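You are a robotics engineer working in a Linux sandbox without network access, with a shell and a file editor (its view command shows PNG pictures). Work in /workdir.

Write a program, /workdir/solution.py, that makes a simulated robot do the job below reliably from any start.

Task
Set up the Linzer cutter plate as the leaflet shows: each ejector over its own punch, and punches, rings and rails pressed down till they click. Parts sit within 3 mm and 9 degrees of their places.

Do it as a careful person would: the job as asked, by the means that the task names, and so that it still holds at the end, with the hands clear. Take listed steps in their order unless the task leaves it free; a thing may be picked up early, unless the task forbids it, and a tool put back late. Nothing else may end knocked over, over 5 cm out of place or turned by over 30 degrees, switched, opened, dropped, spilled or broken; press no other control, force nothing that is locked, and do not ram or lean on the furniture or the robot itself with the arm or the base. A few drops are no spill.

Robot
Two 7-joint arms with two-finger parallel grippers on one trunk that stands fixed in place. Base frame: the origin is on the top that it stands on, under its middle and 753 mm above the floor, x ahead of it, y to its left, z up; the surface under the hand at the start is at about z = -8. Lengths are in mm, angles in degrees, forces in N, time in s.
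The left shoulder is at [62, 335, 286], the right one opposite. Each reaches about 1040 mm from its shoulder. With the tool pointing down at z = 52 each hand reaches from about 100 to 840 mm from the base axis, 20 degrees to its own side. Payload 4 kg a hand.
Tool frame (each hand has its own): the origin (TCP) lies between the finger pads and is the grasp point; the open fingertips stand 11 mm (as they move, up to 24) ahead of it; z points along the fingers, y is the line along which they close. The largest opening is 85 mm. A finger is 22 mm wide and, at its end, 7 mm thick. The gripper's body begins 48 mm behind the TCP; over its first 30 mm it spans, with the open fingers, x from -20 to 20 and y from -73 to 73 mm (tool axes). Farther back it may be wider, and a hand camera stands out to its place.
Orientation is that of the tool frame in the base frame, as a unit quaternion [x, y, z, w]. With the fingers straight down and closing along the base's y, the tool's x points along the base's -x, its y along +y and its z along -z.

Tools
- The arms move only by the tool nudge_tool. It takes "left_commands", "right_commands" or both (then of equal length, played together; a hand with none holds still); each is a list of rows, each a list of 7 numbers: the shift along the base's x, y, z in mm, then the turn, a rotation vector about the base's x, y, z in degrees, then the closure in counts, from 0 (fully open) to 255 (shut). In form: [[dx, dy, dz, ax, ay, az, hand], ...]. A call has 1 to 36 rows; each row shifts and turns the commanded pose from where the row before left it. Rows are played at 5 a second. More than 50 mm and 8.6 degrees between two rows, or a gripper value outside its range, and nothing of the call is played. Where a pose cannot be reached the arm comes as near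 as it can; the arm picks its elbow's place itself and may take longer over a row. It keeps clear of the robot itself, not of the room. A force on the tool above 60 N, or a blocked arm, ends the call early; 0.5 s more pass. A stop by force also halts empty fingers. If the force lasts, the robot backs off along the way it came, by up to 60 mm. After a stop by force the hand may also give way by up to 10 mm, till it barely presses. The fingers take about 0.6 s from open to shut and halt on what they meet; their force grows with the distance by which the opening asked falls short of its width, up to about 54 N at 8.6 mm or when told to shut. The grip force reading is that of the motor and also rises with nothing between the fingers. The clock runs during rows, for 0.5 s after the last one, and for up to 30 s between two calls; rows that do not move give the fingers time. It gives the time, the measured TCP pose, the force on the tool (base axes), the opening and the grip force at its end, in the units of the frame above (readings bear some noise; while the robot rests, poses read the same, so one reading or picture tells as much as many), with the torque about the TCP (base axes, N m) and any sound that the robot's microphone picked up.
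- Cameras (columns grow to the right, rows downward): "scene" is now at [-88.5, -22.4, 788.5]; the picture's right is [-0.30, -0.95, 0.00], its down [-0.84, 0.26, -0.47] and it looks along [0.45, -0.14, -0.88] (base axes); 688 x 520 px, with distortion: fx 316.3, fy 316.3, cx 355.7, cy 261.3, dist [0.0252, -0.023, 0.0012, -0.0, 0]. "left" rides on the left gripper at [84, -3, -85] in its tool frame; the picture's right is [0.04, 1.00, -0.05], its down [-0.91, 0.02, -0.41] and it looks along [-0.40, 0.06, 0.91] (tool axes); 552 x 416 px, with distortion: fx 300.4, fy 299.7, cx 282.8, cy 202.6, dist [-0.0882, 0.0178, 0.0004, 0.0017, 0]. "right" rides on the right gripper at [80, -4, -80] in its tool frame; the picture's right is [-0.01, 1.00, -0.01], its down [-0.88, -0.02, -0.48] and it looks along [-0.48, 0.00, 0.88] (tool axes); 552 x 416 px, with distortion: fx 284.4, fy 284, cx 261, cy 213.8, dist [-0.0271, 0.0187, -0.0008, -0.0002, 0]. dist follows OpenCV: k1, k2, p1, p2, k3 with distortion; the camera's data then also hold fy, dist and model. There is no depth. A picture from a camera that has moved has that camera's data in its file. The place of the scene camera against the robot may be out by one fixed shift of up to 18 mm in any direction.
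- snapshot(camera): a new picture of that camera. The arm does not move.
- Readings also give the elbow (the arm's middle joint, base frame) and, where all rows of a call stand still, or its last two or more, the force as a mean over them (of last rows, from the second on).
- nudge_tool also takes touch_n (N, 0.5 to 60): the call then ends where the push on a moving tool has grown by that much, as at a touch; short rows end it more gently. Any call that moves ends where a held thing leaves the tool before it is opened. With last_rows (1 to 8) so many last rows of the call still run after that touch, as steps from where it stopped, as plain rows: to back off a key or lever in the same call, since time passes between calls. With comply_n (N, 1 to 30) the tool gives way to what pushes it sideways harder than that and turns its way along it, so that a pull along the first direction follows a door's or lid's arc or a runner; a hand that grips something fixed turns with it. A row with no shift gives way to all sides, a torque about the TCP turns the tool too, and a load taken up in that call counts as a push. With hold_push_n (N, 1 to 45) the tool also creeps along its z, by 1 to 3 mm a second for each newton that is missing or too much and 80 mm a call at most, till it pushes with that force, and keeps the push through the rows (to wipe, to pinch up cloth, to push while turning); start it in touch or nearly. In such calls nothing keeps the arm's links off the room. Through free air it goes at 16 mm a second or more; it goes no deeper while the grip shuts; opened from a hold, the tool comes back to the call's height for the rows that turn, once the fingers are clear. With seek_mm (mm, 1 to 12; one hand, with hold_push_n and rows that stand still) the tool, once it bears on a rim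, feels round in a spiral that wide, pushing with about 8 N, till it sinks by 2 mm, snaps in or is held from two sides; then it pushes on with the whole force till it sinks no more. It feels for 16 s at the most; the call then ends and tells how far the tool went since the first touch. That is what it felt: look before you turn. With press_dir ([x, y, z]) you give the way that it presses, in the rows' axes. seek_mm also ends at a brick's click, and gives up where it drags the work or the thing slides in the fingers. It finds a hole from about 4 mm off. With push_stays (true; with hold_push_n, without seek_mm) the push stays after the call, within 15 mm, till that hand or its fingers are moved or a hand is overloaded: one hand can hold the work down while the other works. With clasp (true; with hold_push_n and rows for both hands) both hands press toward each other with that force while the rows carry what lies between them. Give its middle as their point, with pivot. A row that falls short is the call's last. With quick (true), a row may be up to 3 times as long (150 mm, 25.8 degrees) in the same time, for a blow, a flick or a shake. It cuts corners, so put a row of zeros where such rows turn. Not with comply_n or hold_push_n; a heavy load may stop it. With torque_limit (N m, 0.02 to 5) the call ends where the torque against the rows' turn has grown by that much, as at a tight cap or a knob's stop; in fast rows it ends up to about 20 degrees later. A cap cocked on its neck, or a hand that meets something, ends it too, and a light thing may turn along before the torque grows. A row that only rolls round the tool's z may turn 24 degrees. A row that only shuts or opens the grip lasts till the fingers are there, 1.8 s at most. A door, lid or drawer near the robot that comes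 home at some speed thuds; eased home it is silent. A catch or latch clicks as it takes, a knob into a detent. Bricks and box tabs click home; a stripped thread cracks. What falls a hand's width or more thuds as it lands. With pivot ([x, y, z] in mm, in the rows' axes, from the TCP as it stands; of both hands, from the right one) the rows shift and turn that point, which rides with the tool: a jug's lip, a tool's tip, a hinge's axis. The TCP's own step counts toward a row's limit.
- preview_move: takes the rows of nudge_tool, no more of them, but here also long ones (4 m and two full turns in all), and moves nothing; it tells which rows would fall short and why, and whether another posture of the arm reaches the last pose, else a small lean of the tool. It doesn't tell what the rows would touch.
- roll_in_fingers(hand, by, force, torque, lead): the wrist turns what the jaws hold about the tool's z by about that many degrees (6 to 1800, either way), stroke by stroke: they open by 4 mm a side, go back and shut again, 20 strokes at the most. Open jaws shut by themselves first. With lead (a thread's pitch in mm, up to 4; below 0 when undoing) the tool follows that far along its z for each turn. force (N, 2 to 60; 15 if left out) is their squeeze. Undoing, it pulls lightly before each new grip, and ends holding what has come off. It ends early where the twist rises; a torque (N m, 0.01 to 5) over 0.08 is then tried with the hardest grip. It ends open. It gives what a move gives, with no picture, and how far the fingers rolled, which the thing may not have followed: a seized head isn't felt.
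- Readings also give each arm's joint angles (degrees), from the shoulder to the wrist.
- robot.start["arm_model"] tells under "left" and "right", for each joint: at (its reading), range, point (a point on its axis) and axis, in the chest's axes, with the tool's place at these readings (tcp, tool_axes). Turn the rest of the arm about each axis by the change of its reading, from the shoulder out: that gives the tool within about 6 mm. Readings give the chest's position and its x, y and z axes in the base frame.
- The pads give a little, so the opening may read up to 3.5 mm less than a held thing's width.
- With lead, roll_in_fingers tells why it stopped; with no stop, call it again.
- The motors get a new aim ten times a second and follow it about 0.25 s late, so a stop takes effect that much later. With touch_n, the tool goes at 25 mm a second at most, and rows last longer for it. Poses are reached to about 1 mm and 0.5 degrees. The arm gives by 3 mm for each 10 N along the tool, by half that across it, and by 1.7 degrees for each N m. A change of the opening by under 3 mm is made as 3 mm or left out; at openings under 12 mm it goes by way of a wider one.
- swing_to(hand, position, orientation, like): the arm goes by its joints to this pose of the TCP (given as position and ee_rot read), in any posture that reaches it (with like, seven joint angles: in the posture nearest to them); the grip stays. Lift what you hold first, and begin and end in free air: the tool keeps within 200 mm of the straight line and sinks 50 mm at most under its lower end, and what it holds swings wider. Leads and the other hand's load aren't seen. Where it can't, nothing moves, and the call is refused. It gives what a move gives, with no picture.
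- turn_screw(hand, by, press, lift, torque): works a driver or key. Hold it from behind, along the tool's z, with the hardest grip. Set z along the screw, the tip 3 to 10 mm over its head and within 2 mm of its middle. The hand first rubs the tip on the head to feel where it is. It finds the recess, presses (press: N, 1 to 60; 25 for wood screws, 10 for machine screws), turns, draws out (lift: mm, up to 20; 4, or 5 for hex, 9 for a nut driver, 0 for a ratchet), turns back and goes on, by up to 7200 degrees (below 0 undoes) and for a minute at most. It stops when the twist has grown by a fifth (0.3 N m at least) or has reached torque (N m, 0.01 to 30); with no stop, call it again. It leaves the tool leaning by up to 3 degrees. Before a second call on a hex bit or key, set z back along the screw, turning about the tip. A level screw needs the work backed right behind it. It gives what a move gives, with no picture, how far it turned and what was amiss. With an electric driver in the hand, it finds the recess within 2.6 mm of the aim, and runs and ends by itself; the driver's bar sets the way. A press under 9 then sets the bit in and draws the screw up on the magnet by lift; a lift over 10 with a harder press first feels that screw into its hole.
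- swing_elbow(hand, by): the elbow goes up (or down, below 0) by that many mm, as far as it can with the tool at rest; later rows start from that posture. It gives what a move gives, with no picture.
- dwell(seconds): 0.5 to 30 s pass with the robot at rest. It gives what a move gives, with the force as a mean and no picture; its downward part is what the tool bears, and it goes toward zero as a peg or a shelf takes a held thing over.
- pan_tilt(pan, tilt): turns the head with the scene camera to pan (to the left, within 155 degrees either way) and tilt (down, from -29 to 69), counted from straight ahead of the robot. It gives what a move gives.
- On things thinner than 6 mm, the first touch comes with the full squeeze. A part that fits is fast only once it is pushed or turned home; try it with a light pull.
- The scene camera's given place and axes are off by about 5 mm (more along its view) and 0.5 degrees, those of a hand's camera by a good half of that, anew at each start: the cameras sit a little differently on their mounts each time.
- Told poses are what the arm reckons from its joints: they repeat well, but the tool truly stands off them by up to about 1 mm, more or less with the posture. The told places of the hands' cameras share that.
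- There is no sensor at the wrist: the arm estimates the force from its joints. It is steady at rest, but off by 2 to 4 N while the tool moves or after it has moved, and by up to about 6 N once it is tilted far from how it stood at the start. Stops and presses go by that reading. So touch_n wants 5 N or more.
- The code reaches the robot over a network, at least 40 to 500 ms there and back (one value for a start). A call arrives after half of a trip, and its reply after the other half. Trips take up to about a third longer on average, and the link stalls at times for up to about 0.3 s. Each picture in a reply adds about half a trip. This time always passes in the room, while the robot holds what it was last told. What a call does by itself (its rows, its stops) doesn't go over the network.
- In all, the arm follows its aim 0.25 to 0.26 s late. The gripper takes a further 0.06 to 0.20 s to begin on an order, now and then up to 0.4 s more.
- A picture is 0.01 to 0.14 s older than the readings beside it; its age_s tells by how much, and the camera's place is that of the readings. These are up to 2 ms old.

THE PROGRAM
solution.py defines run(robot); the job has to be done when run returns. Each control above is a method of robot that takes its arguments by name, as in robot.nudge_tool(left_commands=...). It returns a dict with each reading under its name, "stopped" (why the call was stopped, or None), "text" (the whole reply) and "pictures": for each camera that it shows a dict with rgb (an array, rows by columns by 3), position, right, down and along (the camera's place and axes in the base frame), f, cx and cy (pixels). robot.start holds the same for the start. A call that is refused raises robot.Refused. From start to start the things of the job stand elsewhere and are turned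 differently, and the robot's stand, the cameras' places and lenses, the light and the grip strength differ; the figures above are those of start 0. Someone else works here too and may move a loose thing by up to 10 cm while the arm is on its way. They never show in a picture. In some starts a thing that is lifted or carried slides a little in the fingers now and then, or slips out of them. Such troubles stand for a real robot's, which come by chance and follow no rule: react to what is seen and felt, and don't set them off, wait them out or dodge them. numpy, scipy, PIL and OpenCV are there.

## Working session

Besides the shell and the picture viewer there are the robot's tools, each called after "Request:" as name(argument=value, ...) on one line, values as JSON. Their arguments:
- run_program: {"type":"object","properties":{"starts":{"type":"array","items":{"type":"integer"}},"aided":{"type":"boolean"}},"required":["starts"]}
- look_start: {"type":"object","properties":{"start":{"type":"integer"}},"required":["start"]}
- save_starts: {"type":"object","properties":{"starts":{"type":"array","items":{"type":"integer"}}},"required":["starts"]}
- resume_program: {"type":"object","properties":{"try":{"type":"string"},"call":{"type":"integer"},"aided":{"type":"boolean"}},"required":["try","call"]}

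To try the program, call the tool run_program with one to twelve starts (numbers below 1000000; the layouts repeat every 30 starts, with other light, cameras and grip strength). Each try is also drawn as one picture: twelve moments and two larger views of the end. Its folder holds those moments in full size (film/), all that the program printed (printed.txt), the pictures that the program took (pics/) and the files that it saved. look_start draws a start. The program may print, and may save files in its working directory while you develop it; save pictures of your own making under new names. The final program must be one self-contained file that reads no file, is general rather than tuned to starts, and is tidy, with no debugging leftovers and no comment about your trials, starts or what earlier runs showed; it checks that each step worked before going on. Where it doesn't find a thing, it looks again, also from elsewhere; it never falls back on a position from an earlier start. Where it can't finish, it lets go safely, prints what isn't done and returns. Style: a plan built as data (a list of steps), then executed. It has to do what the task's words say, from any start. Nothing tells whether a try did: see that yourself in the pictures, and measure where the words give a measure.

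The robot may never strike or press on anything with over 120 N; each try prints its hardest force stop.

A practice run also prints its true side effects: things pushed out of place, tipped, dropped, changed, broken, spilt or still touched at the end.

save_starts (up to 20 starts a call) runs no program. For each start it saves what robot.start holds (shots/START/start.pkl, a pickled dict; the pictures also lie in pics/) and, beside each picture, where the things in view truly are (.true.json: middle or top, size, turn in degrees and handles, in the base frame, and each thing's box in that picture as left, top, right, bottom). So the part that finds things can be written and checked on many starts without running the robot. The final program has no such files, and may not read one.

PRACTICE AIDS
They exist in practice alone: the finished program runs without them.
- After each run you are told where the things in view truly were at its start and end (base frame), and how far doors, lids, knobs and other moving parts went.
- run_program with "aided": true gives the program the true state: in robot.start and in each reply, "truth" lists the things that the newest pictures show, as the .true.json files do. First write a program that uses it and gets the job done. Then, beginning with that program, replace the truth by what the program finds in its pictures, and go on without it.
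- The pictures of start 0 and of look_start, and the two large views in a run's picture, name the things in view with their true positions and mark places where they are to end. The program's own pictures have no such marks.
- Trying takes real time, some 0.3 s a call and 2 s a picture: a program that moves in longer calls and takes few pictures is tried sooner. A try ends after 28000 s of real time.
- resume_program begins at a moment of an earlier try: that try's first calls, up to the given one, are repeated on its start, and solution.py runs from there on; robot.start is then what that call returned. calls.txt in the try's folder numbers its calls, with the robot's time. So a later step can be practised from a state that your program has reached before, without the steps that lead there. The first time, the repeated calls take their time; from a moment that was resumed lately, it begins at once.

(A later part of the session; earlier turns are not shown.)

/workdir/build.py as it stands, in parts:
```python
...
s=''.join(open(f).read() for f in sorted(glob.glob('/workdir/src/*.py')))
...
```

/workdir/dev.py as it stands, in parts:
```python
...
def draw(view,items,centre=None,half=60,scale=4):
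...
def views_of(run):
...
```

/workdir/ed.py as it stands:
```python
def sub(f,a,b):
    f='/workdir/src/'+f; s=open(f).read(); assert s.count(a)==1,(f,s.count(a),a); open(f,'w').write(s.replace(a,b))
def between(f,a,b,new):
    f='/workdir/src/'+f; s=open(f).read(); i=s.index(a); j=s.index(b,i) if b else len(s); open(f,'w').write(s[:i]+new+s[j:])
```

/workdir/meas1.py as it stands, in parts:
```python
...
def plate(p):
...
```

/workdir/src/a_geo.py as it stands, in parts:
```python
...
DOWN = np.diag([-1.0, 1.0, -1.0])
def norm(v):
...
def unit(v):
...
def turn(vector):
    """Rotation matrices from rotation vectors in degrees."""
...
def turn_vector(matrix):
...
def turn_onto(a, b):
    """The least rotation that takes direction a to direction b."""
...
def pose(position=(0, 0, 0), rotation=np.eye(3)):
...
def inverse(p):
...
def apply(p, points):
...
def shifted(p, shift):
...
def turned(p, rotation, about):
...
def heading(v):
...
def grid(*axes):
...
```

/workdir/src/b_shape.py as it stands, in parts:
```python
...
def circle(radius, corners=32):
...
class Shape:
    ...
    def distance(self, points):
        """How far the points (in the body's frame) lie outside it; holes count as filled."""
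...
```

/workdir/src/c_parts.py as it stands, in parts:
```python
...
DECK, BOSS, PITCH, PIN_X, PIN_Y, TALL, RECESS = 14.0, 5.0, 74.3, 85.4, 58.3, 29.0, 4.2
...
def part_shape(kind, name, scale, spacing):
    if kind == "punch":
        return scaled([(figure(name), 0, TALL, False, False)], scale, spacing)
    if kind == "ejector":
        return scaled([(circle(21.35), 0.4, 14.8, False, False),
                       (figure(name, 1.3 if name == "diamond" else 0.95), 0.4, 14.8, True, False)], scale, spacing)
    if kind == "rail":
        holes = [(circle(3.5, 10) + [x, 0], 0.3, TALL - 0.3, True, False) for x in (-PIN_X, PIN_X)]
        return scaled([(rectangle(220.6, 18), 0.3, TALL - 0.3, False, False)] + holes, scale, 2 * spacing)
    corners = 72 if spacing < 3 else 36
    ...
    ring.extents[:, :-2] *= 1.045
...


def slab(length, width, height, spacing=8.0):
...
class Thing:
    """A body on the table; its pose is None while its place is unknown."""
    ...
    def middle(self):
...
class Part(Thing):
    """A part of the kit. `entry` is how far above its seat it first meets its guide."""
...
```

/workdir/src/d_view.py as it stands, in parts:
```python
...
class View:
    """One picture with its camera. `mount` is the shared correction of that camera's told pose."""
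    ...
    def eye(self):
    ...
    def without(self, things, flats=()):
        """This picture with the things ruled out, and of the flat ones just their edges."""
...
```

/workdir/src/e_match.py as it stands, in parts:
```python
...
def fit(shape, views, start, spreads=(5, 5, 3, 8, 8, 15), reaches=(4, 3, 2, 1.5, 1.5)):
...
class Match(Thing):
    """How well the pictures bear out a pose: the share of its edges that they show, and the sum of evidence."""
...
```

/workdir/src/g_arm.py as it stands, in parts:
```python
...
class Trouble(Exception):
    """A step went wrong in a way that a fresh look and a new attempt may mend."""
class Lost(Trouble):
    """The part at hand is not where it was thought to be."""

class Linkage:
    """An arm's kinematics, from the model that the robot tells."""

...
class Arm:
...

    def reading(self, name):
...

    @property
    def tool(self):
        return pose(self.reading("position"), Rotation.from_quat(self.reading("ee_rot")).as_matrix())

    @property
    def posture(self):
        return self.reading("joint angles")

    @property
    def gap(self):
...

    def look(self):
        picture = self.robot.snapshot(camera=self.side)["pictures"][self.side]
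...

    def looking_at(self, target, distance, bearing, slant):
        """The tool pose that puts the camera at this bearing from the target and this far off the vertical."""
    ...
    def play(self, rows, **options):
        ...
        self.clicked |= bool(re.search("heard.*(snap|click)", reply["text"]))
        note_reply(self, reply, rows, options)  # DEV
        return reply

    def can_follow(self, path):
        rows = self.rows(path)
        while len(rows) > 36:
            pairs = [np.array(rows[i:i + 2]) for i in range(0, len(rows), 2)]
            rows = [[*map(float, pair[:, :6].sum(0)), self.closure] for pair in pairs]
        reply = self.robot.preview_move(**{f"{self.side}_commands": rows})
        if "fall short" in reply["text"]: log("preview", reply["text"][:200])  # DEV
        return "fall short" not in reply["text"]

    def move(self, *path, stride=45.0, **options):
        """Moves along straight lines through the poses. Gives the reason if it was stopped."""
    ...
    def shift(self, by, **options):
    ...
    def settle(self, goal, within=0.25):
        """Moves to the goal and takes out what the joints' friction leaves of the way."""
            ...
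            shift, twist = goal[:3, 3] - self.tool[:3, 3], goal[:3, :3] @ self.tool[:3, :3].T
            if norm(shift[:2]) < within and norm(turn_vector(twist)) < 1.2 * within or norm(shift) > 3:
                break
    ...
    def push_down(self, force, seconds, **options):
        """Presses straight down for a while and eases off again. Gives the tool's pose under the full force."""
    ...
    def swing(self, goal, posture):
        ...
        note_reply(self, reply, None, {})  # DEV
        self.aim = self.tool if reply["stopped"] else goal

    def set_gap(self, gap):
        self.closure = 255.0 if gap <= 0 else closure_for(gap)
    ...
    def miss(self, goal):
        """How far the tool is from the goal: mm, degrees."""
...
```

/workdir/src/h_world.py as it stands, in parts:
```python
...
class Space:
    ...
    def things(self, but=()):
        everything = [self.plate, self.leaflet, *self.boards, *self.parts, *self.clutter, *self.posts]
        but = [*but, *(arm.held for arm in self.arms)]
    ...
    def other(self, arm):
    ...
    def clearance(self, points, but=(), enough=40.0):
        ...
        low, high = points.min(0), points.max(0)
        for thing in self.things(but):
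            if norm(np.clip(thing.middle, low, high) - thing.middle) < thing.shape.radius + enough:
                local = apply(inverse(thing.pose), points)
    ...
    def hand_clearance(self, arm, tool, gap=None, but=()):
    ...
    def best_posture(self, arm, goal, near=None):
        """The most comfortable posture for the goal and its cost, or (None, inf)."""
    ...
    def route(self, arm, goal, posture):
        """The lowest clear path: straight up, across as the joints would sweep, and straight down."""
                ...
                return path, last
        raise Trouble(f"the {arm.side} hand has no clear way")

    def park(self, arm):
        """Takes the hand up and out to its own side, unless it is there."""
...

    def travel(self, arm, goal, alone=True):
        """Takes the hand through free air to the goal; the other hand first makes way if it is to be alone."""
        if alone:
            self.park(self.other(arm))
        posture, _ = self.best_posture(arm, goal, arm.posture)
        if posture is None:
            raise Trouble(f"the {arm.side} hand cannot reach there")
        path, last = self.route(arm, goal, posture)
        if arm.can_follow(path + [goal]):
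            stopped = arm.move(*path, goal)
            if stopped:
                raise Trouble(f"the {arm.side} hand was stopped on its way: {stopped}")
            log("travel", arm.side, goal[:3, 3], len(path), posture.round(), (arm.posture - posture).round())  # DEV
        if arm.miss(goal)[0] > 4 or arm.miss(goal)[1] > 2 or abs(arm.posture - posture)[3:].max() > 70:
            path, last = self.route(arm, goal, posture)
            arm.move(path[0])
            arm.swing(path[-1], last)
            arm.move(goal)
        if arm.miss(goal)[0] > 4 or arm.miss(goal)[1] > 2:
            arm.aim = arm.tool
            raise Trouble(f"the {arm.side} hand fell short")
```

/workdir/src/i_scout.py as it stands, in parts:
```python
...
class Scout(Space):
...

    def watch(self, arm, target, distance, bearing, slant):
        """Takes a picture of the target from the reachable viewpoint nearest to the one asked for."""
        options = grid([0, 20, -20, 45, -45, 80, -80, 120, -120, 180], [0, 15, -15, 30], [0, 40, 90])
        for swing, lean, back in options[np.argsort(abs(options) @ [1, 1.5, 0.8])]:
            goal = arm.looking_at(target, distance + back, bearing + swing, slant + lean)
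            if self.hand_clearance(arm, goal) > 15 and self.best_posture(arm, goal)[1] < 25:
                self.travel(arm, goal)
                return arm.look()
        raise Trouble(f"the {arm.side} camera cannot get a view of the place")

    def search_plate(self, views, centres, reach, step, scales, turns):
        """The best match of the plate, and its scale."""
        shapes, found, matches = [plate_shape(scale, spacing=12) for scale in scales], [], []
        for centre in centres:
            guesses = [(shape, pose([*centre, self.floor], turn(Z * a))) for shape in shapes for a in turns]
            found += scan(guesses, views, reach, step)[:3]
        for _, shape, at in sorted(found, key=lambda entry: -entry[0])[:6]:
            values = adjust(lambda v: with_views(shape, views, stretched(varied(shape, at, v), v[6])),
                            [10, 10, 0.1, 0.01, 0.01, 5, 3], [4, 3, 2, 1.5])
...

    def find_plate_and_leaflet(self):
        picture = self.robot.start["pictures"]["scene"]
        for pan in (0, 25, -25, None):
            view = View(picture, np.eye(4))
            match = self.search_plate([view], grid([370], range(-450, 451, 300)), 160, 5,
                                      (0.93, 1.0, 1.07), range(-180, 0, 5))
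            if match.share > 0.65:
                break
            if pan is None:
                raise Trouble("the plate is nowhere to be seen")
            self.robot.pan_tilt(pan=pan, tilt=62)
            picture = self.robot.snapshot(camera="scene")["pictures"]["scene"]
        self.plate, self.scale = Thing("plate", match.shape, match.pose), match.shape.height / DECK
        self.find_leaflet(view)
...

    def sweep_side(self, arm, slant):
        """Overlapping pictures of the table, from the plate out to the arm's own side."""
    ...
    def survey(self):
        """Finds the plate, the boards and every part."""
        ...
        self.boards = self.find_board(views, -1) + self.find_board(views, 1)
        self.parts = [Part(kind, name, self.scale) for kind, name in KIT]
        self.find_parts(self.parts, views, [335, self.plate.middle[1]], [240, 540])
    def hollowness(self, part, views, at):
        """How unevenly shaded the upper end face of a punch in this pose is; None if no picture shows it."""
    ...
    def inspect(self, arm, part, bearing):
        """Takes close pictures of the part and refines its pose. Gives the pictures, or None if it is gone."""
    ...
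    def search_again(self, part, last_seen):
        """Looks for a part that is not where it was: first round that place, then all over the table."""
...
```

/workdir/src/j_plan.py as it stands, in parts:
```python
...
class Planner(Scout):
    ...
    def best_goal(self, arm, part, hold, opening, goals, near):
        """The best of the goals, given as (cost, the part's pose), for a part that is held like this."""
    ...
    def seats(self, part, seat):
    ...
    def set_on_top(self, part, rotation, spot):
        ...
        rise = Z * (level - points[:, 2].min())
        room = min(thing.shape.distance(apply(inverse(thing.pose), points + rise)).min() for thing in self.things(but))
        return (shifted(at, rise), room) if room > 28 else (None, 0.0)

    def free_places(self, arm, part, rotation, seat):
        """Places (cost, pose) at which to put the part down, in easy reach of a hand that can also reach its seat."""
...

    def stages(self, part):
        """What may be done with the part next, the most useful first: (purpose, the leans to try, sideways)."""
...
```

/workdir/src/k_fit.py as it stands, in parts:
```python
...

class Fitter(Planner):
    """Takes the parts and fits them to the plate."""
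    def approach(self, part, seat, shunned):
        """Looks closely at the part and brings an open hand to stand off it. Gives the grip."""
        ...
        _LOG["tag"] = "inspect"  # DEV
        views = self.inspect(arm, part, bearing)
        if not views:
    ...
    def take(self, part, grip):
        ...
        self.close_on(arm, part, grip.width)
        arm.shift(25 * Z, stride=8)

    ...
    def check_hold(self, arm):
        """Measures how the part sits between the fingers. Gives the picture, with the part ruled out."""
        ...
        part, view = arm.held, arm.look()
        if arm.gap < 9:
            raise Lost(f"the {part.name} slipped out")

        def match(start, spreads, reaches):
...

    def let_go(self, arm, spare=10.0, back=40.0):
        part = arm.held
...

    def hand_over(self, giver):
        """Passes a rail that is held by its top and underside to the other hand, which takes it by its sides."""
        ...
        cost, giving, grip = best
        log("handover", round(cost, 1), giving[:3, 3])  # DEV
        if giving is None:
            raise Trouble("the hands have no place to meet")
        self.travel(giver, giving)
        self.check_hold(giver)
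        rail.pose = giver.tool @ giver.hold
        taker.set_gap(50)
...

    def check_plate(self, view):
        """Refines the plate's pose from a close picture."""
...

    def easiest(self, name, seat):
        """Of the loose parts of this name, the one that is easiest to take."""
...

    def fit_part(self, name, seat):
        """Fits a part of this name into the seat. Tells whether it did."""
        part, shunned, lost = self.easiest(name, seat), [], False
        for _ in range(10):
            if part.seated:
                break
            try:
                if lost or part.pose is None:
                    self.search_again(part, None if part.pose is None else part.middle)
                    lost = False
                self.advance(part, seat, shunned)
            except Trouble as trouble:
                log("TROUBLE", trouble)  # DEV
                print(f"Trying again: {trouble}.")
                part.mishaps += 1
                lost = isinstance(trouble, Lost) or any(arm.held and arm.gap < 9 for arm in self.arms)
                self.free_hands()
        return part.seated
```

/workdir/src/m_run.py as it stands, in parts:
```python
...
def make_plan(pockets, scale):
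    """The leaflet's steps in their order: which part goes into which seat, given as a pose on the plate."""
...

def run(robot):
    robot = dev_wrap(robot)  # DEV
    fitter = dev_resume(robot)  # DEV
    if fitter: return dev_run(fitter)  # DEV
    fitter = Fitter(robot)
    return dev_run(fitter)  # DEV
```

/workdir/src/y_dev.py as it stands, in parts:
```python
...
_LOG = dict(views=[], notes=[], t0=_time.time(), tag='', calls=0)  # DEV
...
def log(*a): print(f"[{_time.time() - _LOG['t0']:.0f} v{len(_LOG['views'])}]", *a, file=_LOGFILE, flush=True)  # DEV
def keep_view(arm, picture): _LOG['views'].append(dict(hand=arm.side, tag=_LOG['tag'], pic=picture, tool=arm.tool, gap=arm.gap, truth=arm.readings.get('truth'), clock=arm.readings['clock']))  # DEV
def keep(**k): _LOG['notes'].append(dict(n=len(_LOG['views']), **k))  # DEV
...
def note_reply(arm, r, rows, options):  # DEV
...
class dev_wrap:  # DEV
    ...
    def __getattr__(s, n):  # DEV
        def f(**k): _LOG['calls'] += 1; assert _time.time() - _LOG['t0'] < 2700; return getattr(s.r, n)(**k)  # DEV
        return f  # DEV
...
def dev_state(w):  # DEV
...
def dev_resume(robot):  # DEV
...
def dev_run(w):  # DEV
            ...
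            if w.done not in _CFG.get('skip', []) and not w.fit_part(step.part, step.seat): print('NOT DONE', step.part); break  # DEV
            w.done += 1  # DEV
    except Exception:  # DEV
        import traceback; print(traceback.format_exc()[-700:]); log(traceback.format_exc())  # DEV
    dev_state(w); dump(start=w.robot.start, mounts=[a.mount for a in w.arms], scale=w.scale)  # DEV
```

View /tmp/a.png

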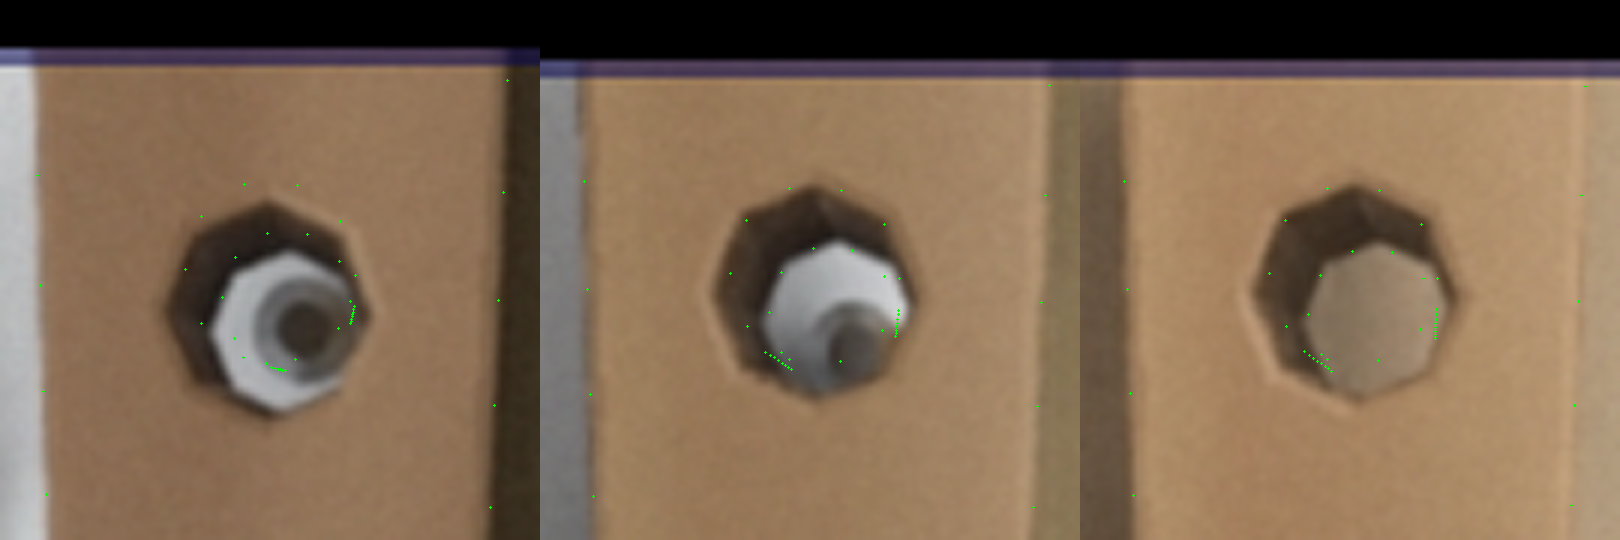

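```bash
cd /workdir && cat > e1.py <<'E'
from ed import *
sub('c_parts.py',"circle(3.5, 10) + [x, 0]","circle(4.0, 8) + [x, 0]")
sub('g_arm.py'," or norm(shift) > 3:"," or norm(shift) > 5:")
sub('g_arm.py','''class Linkage:''','''class Blocked(Trouble):
    """The hand has no clear way, and has not moved."""


class Linkage:''')
sub('h_world.py','''        raise Trouble(f"the {arm.side} hand has no clear way")''','''        raise Blocked(f"the {arm.side} hand has no clear way")''')
between('h_world.py','    def travel(',None,'''    def travel(self, arm, goal, alone=True):
        """Takes the hand through free air to the goal; the other hand first makes way if it is to be alone."""
        if alone:
            self.park(self.other(arm))
        try:
            self.go(arm, goal)
        except Blocked:
            log("detour")  # DEV
            bearing = heading(unit(goal[:2, 0]) + unit(arm.tool[:2, 0]))
            self.go(arm, pose([390, 120 * arm.outward, self.floor + 230], turn(Z * (bearing + 180)) @ DOWN))
            self.go(arm, goal)

    def go(self, arm, goal):
        arm.aim = arm.tool
        posture, _ = self.best_posture(arm, goal, arm.posture)
        if posture is None:
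            raise Trouble(f"the {arm.side} hand cannot reach there")
        path, last = self.route(arm, goal, posture)
        if arm.can_follow(path + [goal]):
            stopped = arm.move(*path, goal)
            if stopped:
                raise Trouble(f"the {arm.side} hand was stopped on its way: {stopped}")
            log("travel", arm.side, goal[:3, 3], len(path), posture.round(), (arm.posture - posture).round())  # DEV
        if arm.miss(goal)[0] > 4 or arm.miss(goal)[1] > 2 or abs(arm.posture - posture)[3:].max() > 70:
            path, last = self.route(arm, goal, posture)
            arm.move(path[0])
            arm.swing(path[-1], last)
            arm.move(goal)
        if arm.miss(goal)[0] > 4 or arm.miss(goal)[1] > 2:
            arm.aim = arm.tool
            raise Trouble(f"the {arm.side} hand fell short")


''')
between('i_scout.py','    def watch(','    def search_plate(','''    def watch(self, arm, target, distance, bearing, slant):
        """Takes a picture of the target from a comfortable viewpoint near the one asked for."""
        options = grid([0, 20, -20, 45, -45, 80, -80, 120, -120, 180], [0, 15, -15, 30], [0, 40, 90])
        least, viewpoint = 70.0, None
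        for cost, (swing, lean, back) in sorted(zip(abs(options) @ [0.2, 0.3, 0.16], options.tolist())):
            if cost + 5 > least:
                break
            goal = arm.looking_at(target, distance + back, bearing + swing, slant + lean)
            if self.hand_clearance(arm, goal) > 15:
                cost += self.best_posture(arm, goal)[1]
                if cost < least:
                    least, viewpoint = cost, goal
        if viewpoint is None:
            raise Trouble(f"the {arm.side} camera cannot get a view of the place")
        self.travel(arm, viewpoint)
        return arm.look()

''')
E
python3 e1.py; cat > t6.py <<'E'
from dev import *
vs,L=views_of('011_start1')
rail=Part('rail','',L['scale'])
ims=[]
class A: pass
for n in L['notes']:
    if n['what']=='hold' and n['name']=='rail' and n['n'] in (53,59,60):
      for dx in (0,2,-3):
        a=A(); v=vs[n['n']-1]; a.look=lambda:v; a.held=rail; a.gap=v.gap; a.hold=shifted(n['prior'],X*dx)
        Fitter.check_hold(None,a)
      at=v.tool@a.hold
      ims.append(draw(v,[(rail.shape,at)],max([apply(at,[s*86,0,29]) for s in (1,-1)],key=lambda p:-norm(p-v.eye)),45,6))
cv2.imwrite('/tmp/a.png',np.hstack(ims))
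E
python3 t6.py
```

```text
[0 v0] hold rail 0.78 302 [ 0.02 -0.04  0.  ] [0.27 0.24 0.03] gap 17.9
[0 v0] hold rail 0.91 396 [-1.79 -0.06  0.41] [0.28 0.45 0.05] gap 17.9
[0 v0] hold rail 0.75 270 [ 0.01  0.03 -0.03] [0.02 0.22 0.04] gap 17.9
[0 v0] hold rail 0.91 396 [-3.83 -0.07  0.51] [0.3  0.55 0.05] gap 17.9
[1 v0] hold rail 0.92 385 [ 1.12 -0.01 -0.03] [0.2  0.29 0.02] gap 17.9
[1 v0] hold rail 0.92 397 [ 1.19 -0.06  0.33] [0.31 0.41 0.04] gap 17.9
[1 v0] hold rail 0.83 343 [-0.88  0.47  0.19] [ 0.34  0.14 -0.04] gap 17.9
[1 v0] hold rail 0.84 347 [-0.87  0.45  0.9 ] [ 0.35  0.42 -0.02] gap 17.9
[1 v0] hold rail 0.67 227 [0.2  0.35 0.08] [ 0.99 -0.34 -0.09] gap 17.9
[1 v0] hold rail 0.83 343 [-2.88  0.45  1.01] [ 0.37  0.4  -0.02] gap 17.9
[1 v0] hold rail 0.73 268 [0.66 0.35 0.06] [ 0.91 -0.91 -0.04] gap 17.9
[1 v0] hold rail 0.82 338 [2.2  0.37 1.82] [0.44 0.66 0.02] gap 17.9
[1 v0] hold rail 0.78 302 [-0.49 -0.17  0.06] [-0.67 -0.06 -0.09] gap 17.9
[1 v0] hold rail 0.79 312 [-0.52 -0.23  0.43] [-0.72  0.1  -0.04] gap 17.9
[1 v0] hold rail 0.63 194 [-0.23 -0.19  0.01] [-0.53 -0.24 -0.14] gap 17.9
[1 v0] hold rail 0.79 312 [-2.55 -0.23  0.45] [-0.71  0.15 -0.03] gap 17.9
[2 v0] hold rail 0.64 203 [ 0.66 -0.25 -0.06] [-0.04 -0.38 -0.17] gap 17.9
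[2 v0] hold rail 0.79 312 [ 2.49 -0.23  0.44] [-0.69  0.1  -0.05] gap 17.9
```

```bash
cd /workdir && cat > e1.py <<'E'
from ed import *
sub('g_arm.py','''    def look(self):''','''    @property
    def load(self):
        """The held part, where it is now."""
        return Thing(self.held.name, self.held.shape, self.tool @ self.hold)

    def unload(self):
        self.held.pose, self.held = self.load.pose, None

    def look(self):''')
sub('g_arm.py','''        note_reply(self, reply, rows, options)  # DEV
        return reply
''','''        note_reply(self, reply, rows, options)  # DEV
        self.check_grip()
        return reply

    def check_grip(self):
        if self.held and (self.gap < 8 or "left the tool" in self.readings["text"]):
            name = self.held.name
            self.unload()
            self.aim = self.tool
            raise Lost(f"the {name} slipped out")
''')
sub('g_arm.py','''        self.aim = self.tool if reply["stopped"] else goal
''','''        self.aim = self.tool if reply["stopped"] else goal
        self.check_grip()
''')
sub('i_scout.py','''        return arm.look()

    def search_plate''','''        return arm.look().without([arm.load] if arm.held else [])

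    def search_plate''')
between('i_scout.py','    def find_plate_and_leaflet','        self.plate, self.scale = Thing','''    def find_plate_and_leaflet(self):
        for pan in (0, 25, -25, None):
            view = View(self.robot.snapshot(camera="scene")["pictures"]["scene"], np.eye(4))
            match = self.search_plate([view], grid([370], range(-450, 451, 300)), 160, 5,
                                      (0.93, 1.0, 1.07), range(-180, 0, 5))
            if match.share > 0.65:
                break
            if pan is None:
                raise Trouble("the plate is nowhere to be seen")
            self.robot.pan_tilt(pan=pan, tilt=62)
''')
sub('i_scout.py','''    def sweep_side(''','''    def check_plate(self, views):
        """Refines the plate's pose from close pictures. Tells whether they show it there."""
        views = [view.without(self.things([self.plate, *self.boards])) for view in views]
        at = fit(self.plate.shape, views, self.plate.pose, (2, 2, 0.7, 0.01, 0.01, 0.7), (9, 6, 4, 2, 1.5))
        match = Match(self.plate.shape, views, at)
        log("plate", round(match.share, 2), round(match.length), match.middle - self.plate.middle, turn_vector(at[:3, :3] @ self.plate.pose[:3, :3].T)[2].round(2))  # DEV
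        keep(what="plate", name="plate", pose=at, count=1)  # DEV
        if match.share > 0.6:
            self.move_plate(at)
        return match.share > 0.6

    def move_plate(self, at):
        for part in self.parts:
            if part.seated:
                part.pose = at @ inverse(self.plate.pose) @ part.pose
        self.plate.pose = at

    def find_plate_again(self, arm):
        before, home = self.plate.pose, heading(arm.linkage.shoulder - self.plate.middle)
        views = [self.watch(arm, self.plate.middle, 280, home + swing, 15) for swing in (130, 230)]
        turns = heading(before[:3, 0]) + np.arange(-45, 46, 3)
        self.move_plate(self.search_plate(views, [before[:2, 3]], 130, 4, [self.scale], turns).pose)
        if not self.check_plate(views):
            self.move_plate(before)
            if not self.check_plate(views):
                raise Trouble("the plate is nowhere to be seen")

    def sweep_side(''')
sub('i_scout.py','''        self.parts = [Part(''','''        self.clutter = [Thing("unsurveyed table", slab(400, 500, 90, 100), pose([335, self.plate.middle[1] - 770, self.floor]))]
        self.parts = [Part(''')
sub('h_world.py','''        everything = [self.plate, self.leaflet, *self.boards, *self.parts, *self.clutter, *self.posts]''','''        everything = [self.plate, self.leaflet, *self.boards, *self.parts, *self.posts]''')
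sub('h_world.py','''        for thing in self.things(but):
            if norm(np.clip''','''        for thing in self.things(but) + self.clutter:
            if norm(np.clip''')
sub('j_plan.py','''        room = min(thing.shape.distance(apply(inverse(thing.pose), points + rise)).min() for thing in self.things(but))''','''        room = min(thing.shape.distance(apply(inverse(thing.pose), points + rise)).min()
                   for thing in self.things(but) + self.clutter)''')
sub('k_fit.py','''class Fitter(Planner):''','''CAUGHT = 3.4  # a part that stops higher than this above its seat has caught on a rim


class Fitter(Planner):''')
sub('k_fit.py',"views = self.inspect(arm, part, bearing)","views = self.inspect(arm, part, bearing + 50 * part.mishaps)")
sub('k_fit.py',"arm.shift(25 * Z, stride=8)","arm.shift(32 * Z, stride=8)")
sub('k_fit.py','''        if arm.gap < 9:
            raise Lost(f"the {part.name} slipped out")
''','')
between('k_fit.py','    def let_go(','    def hand_over','''    def let_go(self, arm, spare, back):
        if arm.held:
            arm.unload()
        arm.set_gap(min(85.0, arm.gap + spare + 1))
        arm.move(arm.aim @ pose(-back * Z), stride=10)

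    def put_down(self, arm, goal):
        part = arm.held
        self.travel(arm, shifted(goal, 36 * Z) @ inverse(arm.hold))
        self.check_hold(arm)
        at = turned(arm.load.pose, turn_onto(arm.load.pose[:3, 2], goal[:3, 2]), arm.load.middle)
        level, lowest = (apply(p, part.shape.corners)[:, 2].min() for p in (goal, at))
        tool = shifted(at, Z * (level - lowest)) @ inverse(arm.hold)
        arm.move(shifted(tool, 33 * Z), stride=10)
        if not arm.shift(-27 * Z, stride=5, touch_n=9):
            arm.shift(-6.7 * Z, stride=2, touch_n=7)
        if arm.tool[2, 3] > tool[2, 3] + 7:
            self.clutter.append(Thing("something", part.shape, goal))
            raise Trouble(f"something lies where the {part.name} was to go")
        self.let_go(arm, 12, 40)

''')
sub('k_fit.py','''        log("handover", round(cost, 1), giving[:3, 3])  # DEV
        if giving is None:
            raise Trouble("the hands have no place to meet")
''','''        if giving is None:
            raise Trouble("the hands have no place to meet")
        log("handover", round(cost, 1), giving[:3, 3])  # DEV
''')
sub('k_fit.py',"rail.pose = giver.tool @ giver.hold","rail.pose = giver.load.pose")
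between('k_fit.py','    def check_plate(','    def easiest(','''    def line_up(self, arm, seat):
        """Brings the held part right over its seat. Gives the tool's pose with the part home."""
        part = arm.held
        lookout = shifted(seat, [0, -seat[1, 3], self.scale * TALL + (26 if part.kind == "rail" else 10)])
        for _ in range(2):
            self.travel(arm, self.plate.pose @ lookout @ inverse(arm.hold))
            if self.check_plate([self.check_hold(arm)]):
                break
            self.find_plate_again(arm)
        home = self.plate.pose @ seat @ inverse(arm.hold)
        if arm.miss(shifted(home, Z * (lookout - seat)[2, 3])) > (8,):
            self.travel(arm, shifted(home, Z * (lookout - seat)[2, 3]))
        arm.settle(shifted(home, Z * (part.entry + 3)))
        return home

    def insert(self, arm, seat):
        """Lowers the held part into its seat (a pose on the plate) and presses it home. Tells whether it went."""
        part, home = arm.held, self.line_up(arm, seat)
        clicks, arm.clicked = part.kind != "ejector", False

        def caught():
            return arm.tool[2, 3] > home[2, 3] + CAUGHT

        def state(what): log(what, "off", arm.tool[:3, 3] - home[:3, 3], turn_vector(arm.tool[:3, :3] @ home[:3, :3].T), "F", arm.reading("force"), "gap", arm.gap, "click", arm.clicked)  # DEV
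        state("above")  # DEV
        arm.shift(-Z * (part.entry + 3), stride=2, touch_n=7)
        state("lowered")  # DEV
        if caught():
            arm.push_down(45 if clicks else 10, 1, seek_mm=2.5)
            state("sought")  # DEV
        for seconds in (2, 4):
            if clicks and not arm.clicked and not caught():
                arm.push_down(45, seconds)
                state("pressed")  # DEV
        if clicks and not arm.clicked and not caught(): dev_pull(self, arm)  # DEV
        if arm.clicked if clicks else not caught():
            return True
        arm.shift(Z * (part.entry + 6), stride=4)
        return False

    def check_seated(self, arm, part, seat):
        """Looks whether the part that was just let go sits in its seat."""
        arm.set_gap(85)
        _LOG["tag"] = "verify"  # DEV
        views = [arm.look()]
        for swing in (100, -100, None):
            self.check_plate(views)
            clear = [view.without(self.things([part, self.plate, *self.boards])) for view in views]
            at = fit(part.shape, clear, self.plate.pose @ seat, (1, 1, 1, 1, 1, 3), (4, 3, 2, 1.5))
            error, share = inverse(self.plate.pose @ seat) @ at, Match(part.shape, clear, at).share
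            log("seated?", part.name, round(share, 2), error[:3, 3], turn_vector(error[:3, :3]), "click", arm.clicked, self.hollowness(part, views, at) if part.kind == "punch" else "")  # DEV
            keep(what="verify", name=part.name, pose=at, count=1)  # DEV
            if share > 0.5 and norm(error[:3, 3]) < 2.8 and norm(turn_vector(error[:3, :3])) < 8:
                part.pose, part.seated = self.plate.pose @ seat, True
                return
            if swing:
                views.append(self.watch(arm, part.middle, 210, heading(views[0].tool[:3, 0]) + swing, 30))
        raise Lost(f"the {part.name} does not sit in its place")

    def advance(self, part, seat, shunned):
        """Takes the part once, and brings it a stage nearer to its seat."""
        grip = self.approach(part, seat, shunned)
        arm, goal = grip.arm, grip.goal
        shunned.append(grip.tool)
        self.take(part, grip)
        if grip.purpose == "hand over":
            self.hand_over(arm)
            arm = self.other(arm)
            goal = self.best_goal(arm, part, arm.hold, arm.gap + 10, self.seats(part, seat), arm.posture)[1]
        if grip.purpose not in ("seat", "hand over"):
            self.put_down(arm, goal)
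        elif goal is not None:
            seat = min((seat @ symmetry for symmetry in part.symmetries), key=lambda s: norm((self.plate.pose @ s - goal)[:3, 0]))
            if not any(self.insert(arm, seat) for _ in range(3)):
                raise Trouble(f"the {part.name} does not go home")
            self.let_go(arm, 8, 45)
            self.check_seated(arm, part, seat)
        shunned.clear()

    def free_hands(self):
        """Puts down what is still held, and takes the hands back and opens them."""
        for arm in sorted(self.arms, key=lambda hand: hand.held is not None):
            if arm.held and not self.other(arm).held:
                arm.shift(Z * max(5.0, self.floor + 90 - arm.aim[2, 3]), stride=8)
                self.put_down(arm, self.resting_place(arm))
            elif arm.closure:
                self.let_go(arm, 10, 60)
            if arm.closure:
                arm.set_gap(85)

''')
sub('k_fit.py','''        self.let_go(arm, 12, 40)
''','''        self.let_go(arm, 12, 40)
        arm.set_gap(85)
''')
sub('k_fit.py','''                self.let_go(arm, 10, 60)
            if arm.closure:
                arm.set_gap(85)''','''                self.let_go(arm, 10, 60)
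                arm.set_gap(85)''')
sub('k_fit.py','''        if arm.miss(shifted(home, Z * (lookout - seat)[2, 3])) > (8,):
            self.travel(arm, shifted(home, Z * (lookout - seat)[2, 3]))
''','''        above = shifted(home, Z * (lookout - seat)[2, 3])
        if max(arm.miss(above)) > 5:
            self.travel(arm, above)
''')
between('k_fit.py','    def fit_part(',None,'''    def fit_part(self, name, seat):
        """Fits a part of this name into the seat. Tells whether it did."""
        part, shunned, lost = self.easiest(name, seat), [], False
        for _ in range(12):
            try:
                self.free_hands()
                if lost or part.pose is None:
                    self.search_again(part, None if part.pose is None else part.middle)
                    lost = False
                self.advance(part, seat, shunned)
            except (Trouble, self.robot.Refused) as trouble:
                log("TROUBLE", trouble)  # DEV
                print(f"Trying again: {trouble}.")
                part.mishaps += 1
                lost |= isinstance(trouble, Lost)
            if part.seated:
                return True
        return False

    def withdraw(self):
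        """Leaves both hands empty and clear of the work."""
        for arm in self.arms:
            try:
                self.free_hands()
                self.park(arm)
            except (Trouble, self.robot.Refused):
                if arm.held:
                    arm.unload()
                    arm.shift(Z * (self.floor - arm.aim[2, 3]), stride=5, touch_n=8)
                self.let_go(arm, 10, 60)


''')
sub('j_plan.py','''    def stages(self''','''    def resting_place(self, arm):
        """Where the hand can put down the part that it holds, on the side that is lowest now."""
        part = arm.held
        part.pose = arm.load.pose
        axes = part.pose[:3, :3]
        level = turn_onto(max([*axes.T, *-axes.T], key=lambda axis: axis[2]), Z) @ axes
        places = self.free_places(arm, part, level, np.eye(4))
        goal = self.best_goal(arm, part, arm.hold, arm.gap + 12, places, arm.posture)[1]
        if goal is None:
            raise Trouble(f"there is no room to put the {part.name} down")
        return goal

    def stages(self''')
between('m_run.py','def run(robot):',None,'''def run(robot):
    robot = dev_wrap(robot)  # DEV
    return dev_run(dev_resume(robot) or Fitter(robot))  # DEV
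    fitter = Fitter(robot)
    for _ in range(3):
        try:
            fitter.survey()
            break
        except (Trouble, robot.Refused) as trouble:
            print(f"Looking again: {trouble}.")
    else:
        print("Nothing is done: the plate and its parts were not found.")
        return
    plan = make_plan(fitter.pockets, fitter.scale)
    while plan and fitter.fit_part(plan[0].part, plan[0].seat):
        plan.pop(0)
    fitter.withdraw()
    for step in plan:
        print(f"Not done: {step.part} {step.place}.")
    if not plan:
        print("The cutter plate is set up.")
''')
sub('y_dev.py',"""            w.done += 1  # DEV
""","""            w.done += 1  # DEV
        dev_state(w); w.withdraw(); print('done', w.done)  # DEV
""")
open('/workdir/src/y_dev.py','a').write('''def dev_pull(w, arm):  # DEV
    for dz in (0, 4, 4):  # DEV
        arm.shift(dz * Z, stride=2); r = w.robot.snapshot(camera=arm.side)  # DEV
        log('PULL', arm.tool[2, 3], arm.reading('force'), [(t['name'][:8], t['centre'], t['tilt'], t['foot_top_z']) for t in r.get('truth', []) if t['name'] in ('fluted ring', 'cutter plate')])  # DEV
    arm.shift(-8 * Z, stride=2, touch_n=7); print('PULL TEST')  # DEV
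''')
sub('y_dev.py',"truth=arm.readings.get('truth')","truth=_LOG.get('truth')")
sub('y_dev.py',"""assert _time.time() - _LOG['t0'] < 2700; return getattr(s.r, n)(**k)  # DEV""","""assert _time.time() - _LOG['t0'] < 2700; r = getattr(s.r, n)(**k); _LOG['truth'] = r.get('truth'); log('HEARD in', n, re.findall('heard.*', r['text'])) if 'heard' in r['text'] and n != 'nudge_tool' else 0; return r  # DEV""")
E
python3 e1.py && echo '{}' > cfg.json && python3 build.py
```

```text
1781 lines
```

Request:
run_program(starts=[1,8], aided=true)

```text
start 1: the program ran to its end; ended at 294 s after 142 calls; force stops 0; side effects: pressed on wallx+ with the arm or base; picture: runs/014_start1/film.png
truly, at the start (base frame, mm): star ejector middle [386.0, 337.0, 20.0], turned 65.0 degrees; heart ejector middle [240.0, 388.0, 20.0], turned -94.0 degrees; diamond ejector middle [411.0, 280.0, 20.0], turned 77.0 degrees; star punch middle [254.0, 280.0, 27.0], turned -130.0 degrees; fluted ring middle [315.0, -217.0, 27.0], turned -133.0 degrees; heart punch middle [465.0, 191.0, 24.0], turned -92.0 degrees; fluted ring middle [201.0, -233.0, 22.0], turned 21.0 degrees; diamond punch middle [230.0, 200.0, 23.0], turned 171.0 degrees; fluted ring middle [182.0, -133.0, 14.0], turned 29.0 degrees; roller rail middle [415.0, -274.0, 21.0], turned -104.0 degrees; roller rail middle [277.0, -352.0, 21.0], turned 74.0 degrees; cutter plate leaflet middle [600.0, -20.0, 136.0], turned -90.0 degrees; ring board middle [354.0, -293.0, 6.0], turned -90.0 degrees; punch board middle [359.0, 257.0, 6.0], turned -90.0 degrees; cutter plate middle [357.0, -18.0, 14.0], turned -90.0 degrees
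truly, at the end (base frame, mm): star ejector middle [386.0, 337.0, 20.0], turned 65.0 degrees; heart ejector middle [240.0, 388.0, 20.0], turned -94.0 degrees; diamond ejector middle [411.0, 280.0, 20.0], turned 77.0 degrees; star punch middle [357.0, 54.0, 29.0], turned 127.0 degrees; fluted ring middle [315.0, -217.0, 27.0], turned -133.0 degrees; heart punch middle [414.0, 168.0, 20.0], turned 81.0 degrees; fluted ring middle [201.0, -233.0, 22.0], turned 21.0 degrees; diamond punch middle [230.0, 200.0, 23.0], turned 173.0 degrees; fluted ring middle [182.0, -133.0, 14.0], turned 29.0 degrees; roller rail middle [415.0, -274.0, 21.0], turned -104.0 degrees; roller rail middle [277.0, -352.0, 21.0], turned 74.0 degrees; punch board middle [359.0, 257.0, 6.0], turned -90.0 degrees; green towel middle [297.0, -601.0, 26.0], its own corners [[333.0, -561.0, 4.0], [192.0, -643.0, 27.0], [317.0, -544.0, 2.0], [443.0, -579.0, 5.0]], 16% lying open; ring board middle [354.0, -293.0, 6.0], turned -90.0 degrees; cutter plate middle [358.0, -20.0, 14.0], turned -90.0 degrees; cutter plate leaflet middle [600.0, -20.0, 136.0], turned -90.0 degrees
Trying again: the left hand was stopped on its way: stopped in row 21 (left hand): the arm was blocked (upper arm on something outside); the commanded pose is now the measured one.
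Trying again: the left hand was stopped on its way: stopped in row 2 (left hand): the arm was blocked (upper arm on something outside); the commanded pose is now the measured one.
Trying again: the left hand was stopped on its way: stopped in row 7 (left hand): the arm was blocked (upper arm on something outside); the commanded pose is now the measured one.
Trying again: the left hand was stopped on its way: stopped in row 6 (left hand): the arm was blocked (upper arm on something outside); the commanded pose is now the measured one.
Trying again: the left hand was stopped on its way: stopped in row 5 (left hand): the arm was blocked (upper arm on something outside); the commanded pose is now the measured one.
Trying again: the left hand was stopped on its way: stopped in row 4 (left hand): the arm was blocked; the commanded pose is now the measured one.
Trying again: the left hand was stopped on its way: stopped in row 4 (left hand): the arm was blocked (upper arm on something outside); the commanded pose is now the measured one.
Trying again: the left hand was stopped on its way: stopped in row 3 (left hand): the arm was blocked (upper arm on something outside); the commanded pose is now the measured one.
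Trying again: the left hand was stopped on its way: stopped in row 3 (left hand): the arm was blocked (upper arm on something outside); the commanded pose is now the measured one.
Trying again: the left hand was stopped on its way: stopped in row 3 (left hand): the arm was blocked (upper arm on something outside); the commanded pose is now the measured one.
Trying again: the left hand was stopped on its way: stopped in row 3 (left hand): the arm was blocked (upper arm on something outside); the commanded pose is now the measured one.
Trying again: the left hand was stopped on its way: stopped in row 4 (left hand): the arm was blocked (upper arm on something outside); the commanded pose is now the measured one.
NOT DONE heart punch
done 1

start 8: the program ran to its end; ended at 1414 s after 1121 calls; force stops 0; side effects: none; picture: runs/014_start8/film.png
truly, at the start (base frame, mm): star ejector middle [250.0, 150.0, 7.0], turned 59.0 degrees; heart ejector middle [270.0, 1.0, 20.0], turned -75.0 degrees; diamond ejector middle [328.0, -35.0, 20.0], turned 44.0 degrees; star punch middle [184.0, 46.0, 14.0], turned 73.0 degrees; fluted ring middle [252.0, -525.0, 27.0], turned -132.0 degrees; heart punch middle [235.0, -253.0, 11.0], turned -88.0 degrees; fluted ring middle [203.0, -503.0, 27.0], turned -74.0 degrees; diamond punch middle [405.0, -98.0, 23.0], turned -71.0 degrees; fluted ring middle [166.0, -631.0, 14.0], turned -137.0 degrees; roller rail middle [350.0, -581.0, 27.0], turned 102.0 degrees; roller rail middle [454.0, -647.0, 21.0], turned 65.0 degrees; cutter plate leaflet middle [590.0, -307.0, 122.0], turned -88.0 degrees; ring board middle [321.0, -575.0, 6.0], turned -86.0 degrees; punch board middle [340.0, -10.0, 6.0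], turned -91.0 degrees; green towel middle [265.0, -868.0, 26.0], its own corners [[302.0, -827.0, 3.0], [160.0, -908.0, 27.0], [286.0, -810.0, 1.0], [412.0, -848.0, 5.0]], 16% lying open; cutter plate middle [333.0, -285.0, 13.0], turned -91.0 degrees
truly, at the end (base frame, mm): star ejector middle [250.0, 150.0, 7.0], turned 59.0 degrees; heart ejector middle [333.0, 33.0, 20.0], turned -75.0 degrees; diamond ejector middle [328.0, -35.0, 20.0], turned 44.0 degrees; star punch middle [448.0, 57.0, 23.0], turned -68.0 degrees; fluted ring middle [252.0, -525.0, 27.0], turned -132.0 degrees; heart punch middle [235.0, -253.0, 11.0], turned -88.0 degrees; fluted ring middle [203.0, -503.0, 27.0], turned -74.0 degrees; diamond punch middle [405.0, -98.0, 23.0], turned -23.0 degrees; roller rail middle [350.0, -581.0, 27.0], turned 102.0 degrees; roller rail middle [454.0, -647.0, 21.0], turned 65.0 degrees; green towel middle [265.0, -868.0, 26.0], its own corners [[302.0, -827.0, 3.0], [160.0, -908.0, 27.0], [286.0, -810.0, 1.0], [412.0, -848.0, 5.0]], 16% lying open; ring board middle [321.0, -575.0, 6.0], turned -86.0 degrees; punch board middle [340.0, -10.0, 6.0], turned -91.0 degrees
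Trying again: the left hand has no clear way.
PULL TEST
PULL TEST
PULL TEST
Trying again: the star punch does not go home.
PULL TEST
PULL TEST
PULL TEST
Trying again: the star punch does not go home.
PULL TEST
PULL TEST
PULL TEST
Trying again: the star punch does not go home.
PULL TEST
PULL TEST
PULL TEST
Trying again: the star punch does not go home.
PULL TEST
PULL TEST
PULL TEST
Trying again: the star punch does not go home.
PULL TEST
PULL TEST
PULL TEST
Trying again: the star punch does not go home.
PULL TEST
PULL TEST
Trying again: the star punch does not go home.
PULL TEST
PULL TEST
PULL TEST
Trying again: the star punch does not go home.
PULL TEST
PULL TEST
PULL TEST
Trying again: the star punch does not go home.
PULL TEST
PULL TEST
PULL TEST
Trying again: the star punch does not go home.
Trying again: the star punch slipped out.
NOT DONE star punch
done 0
```

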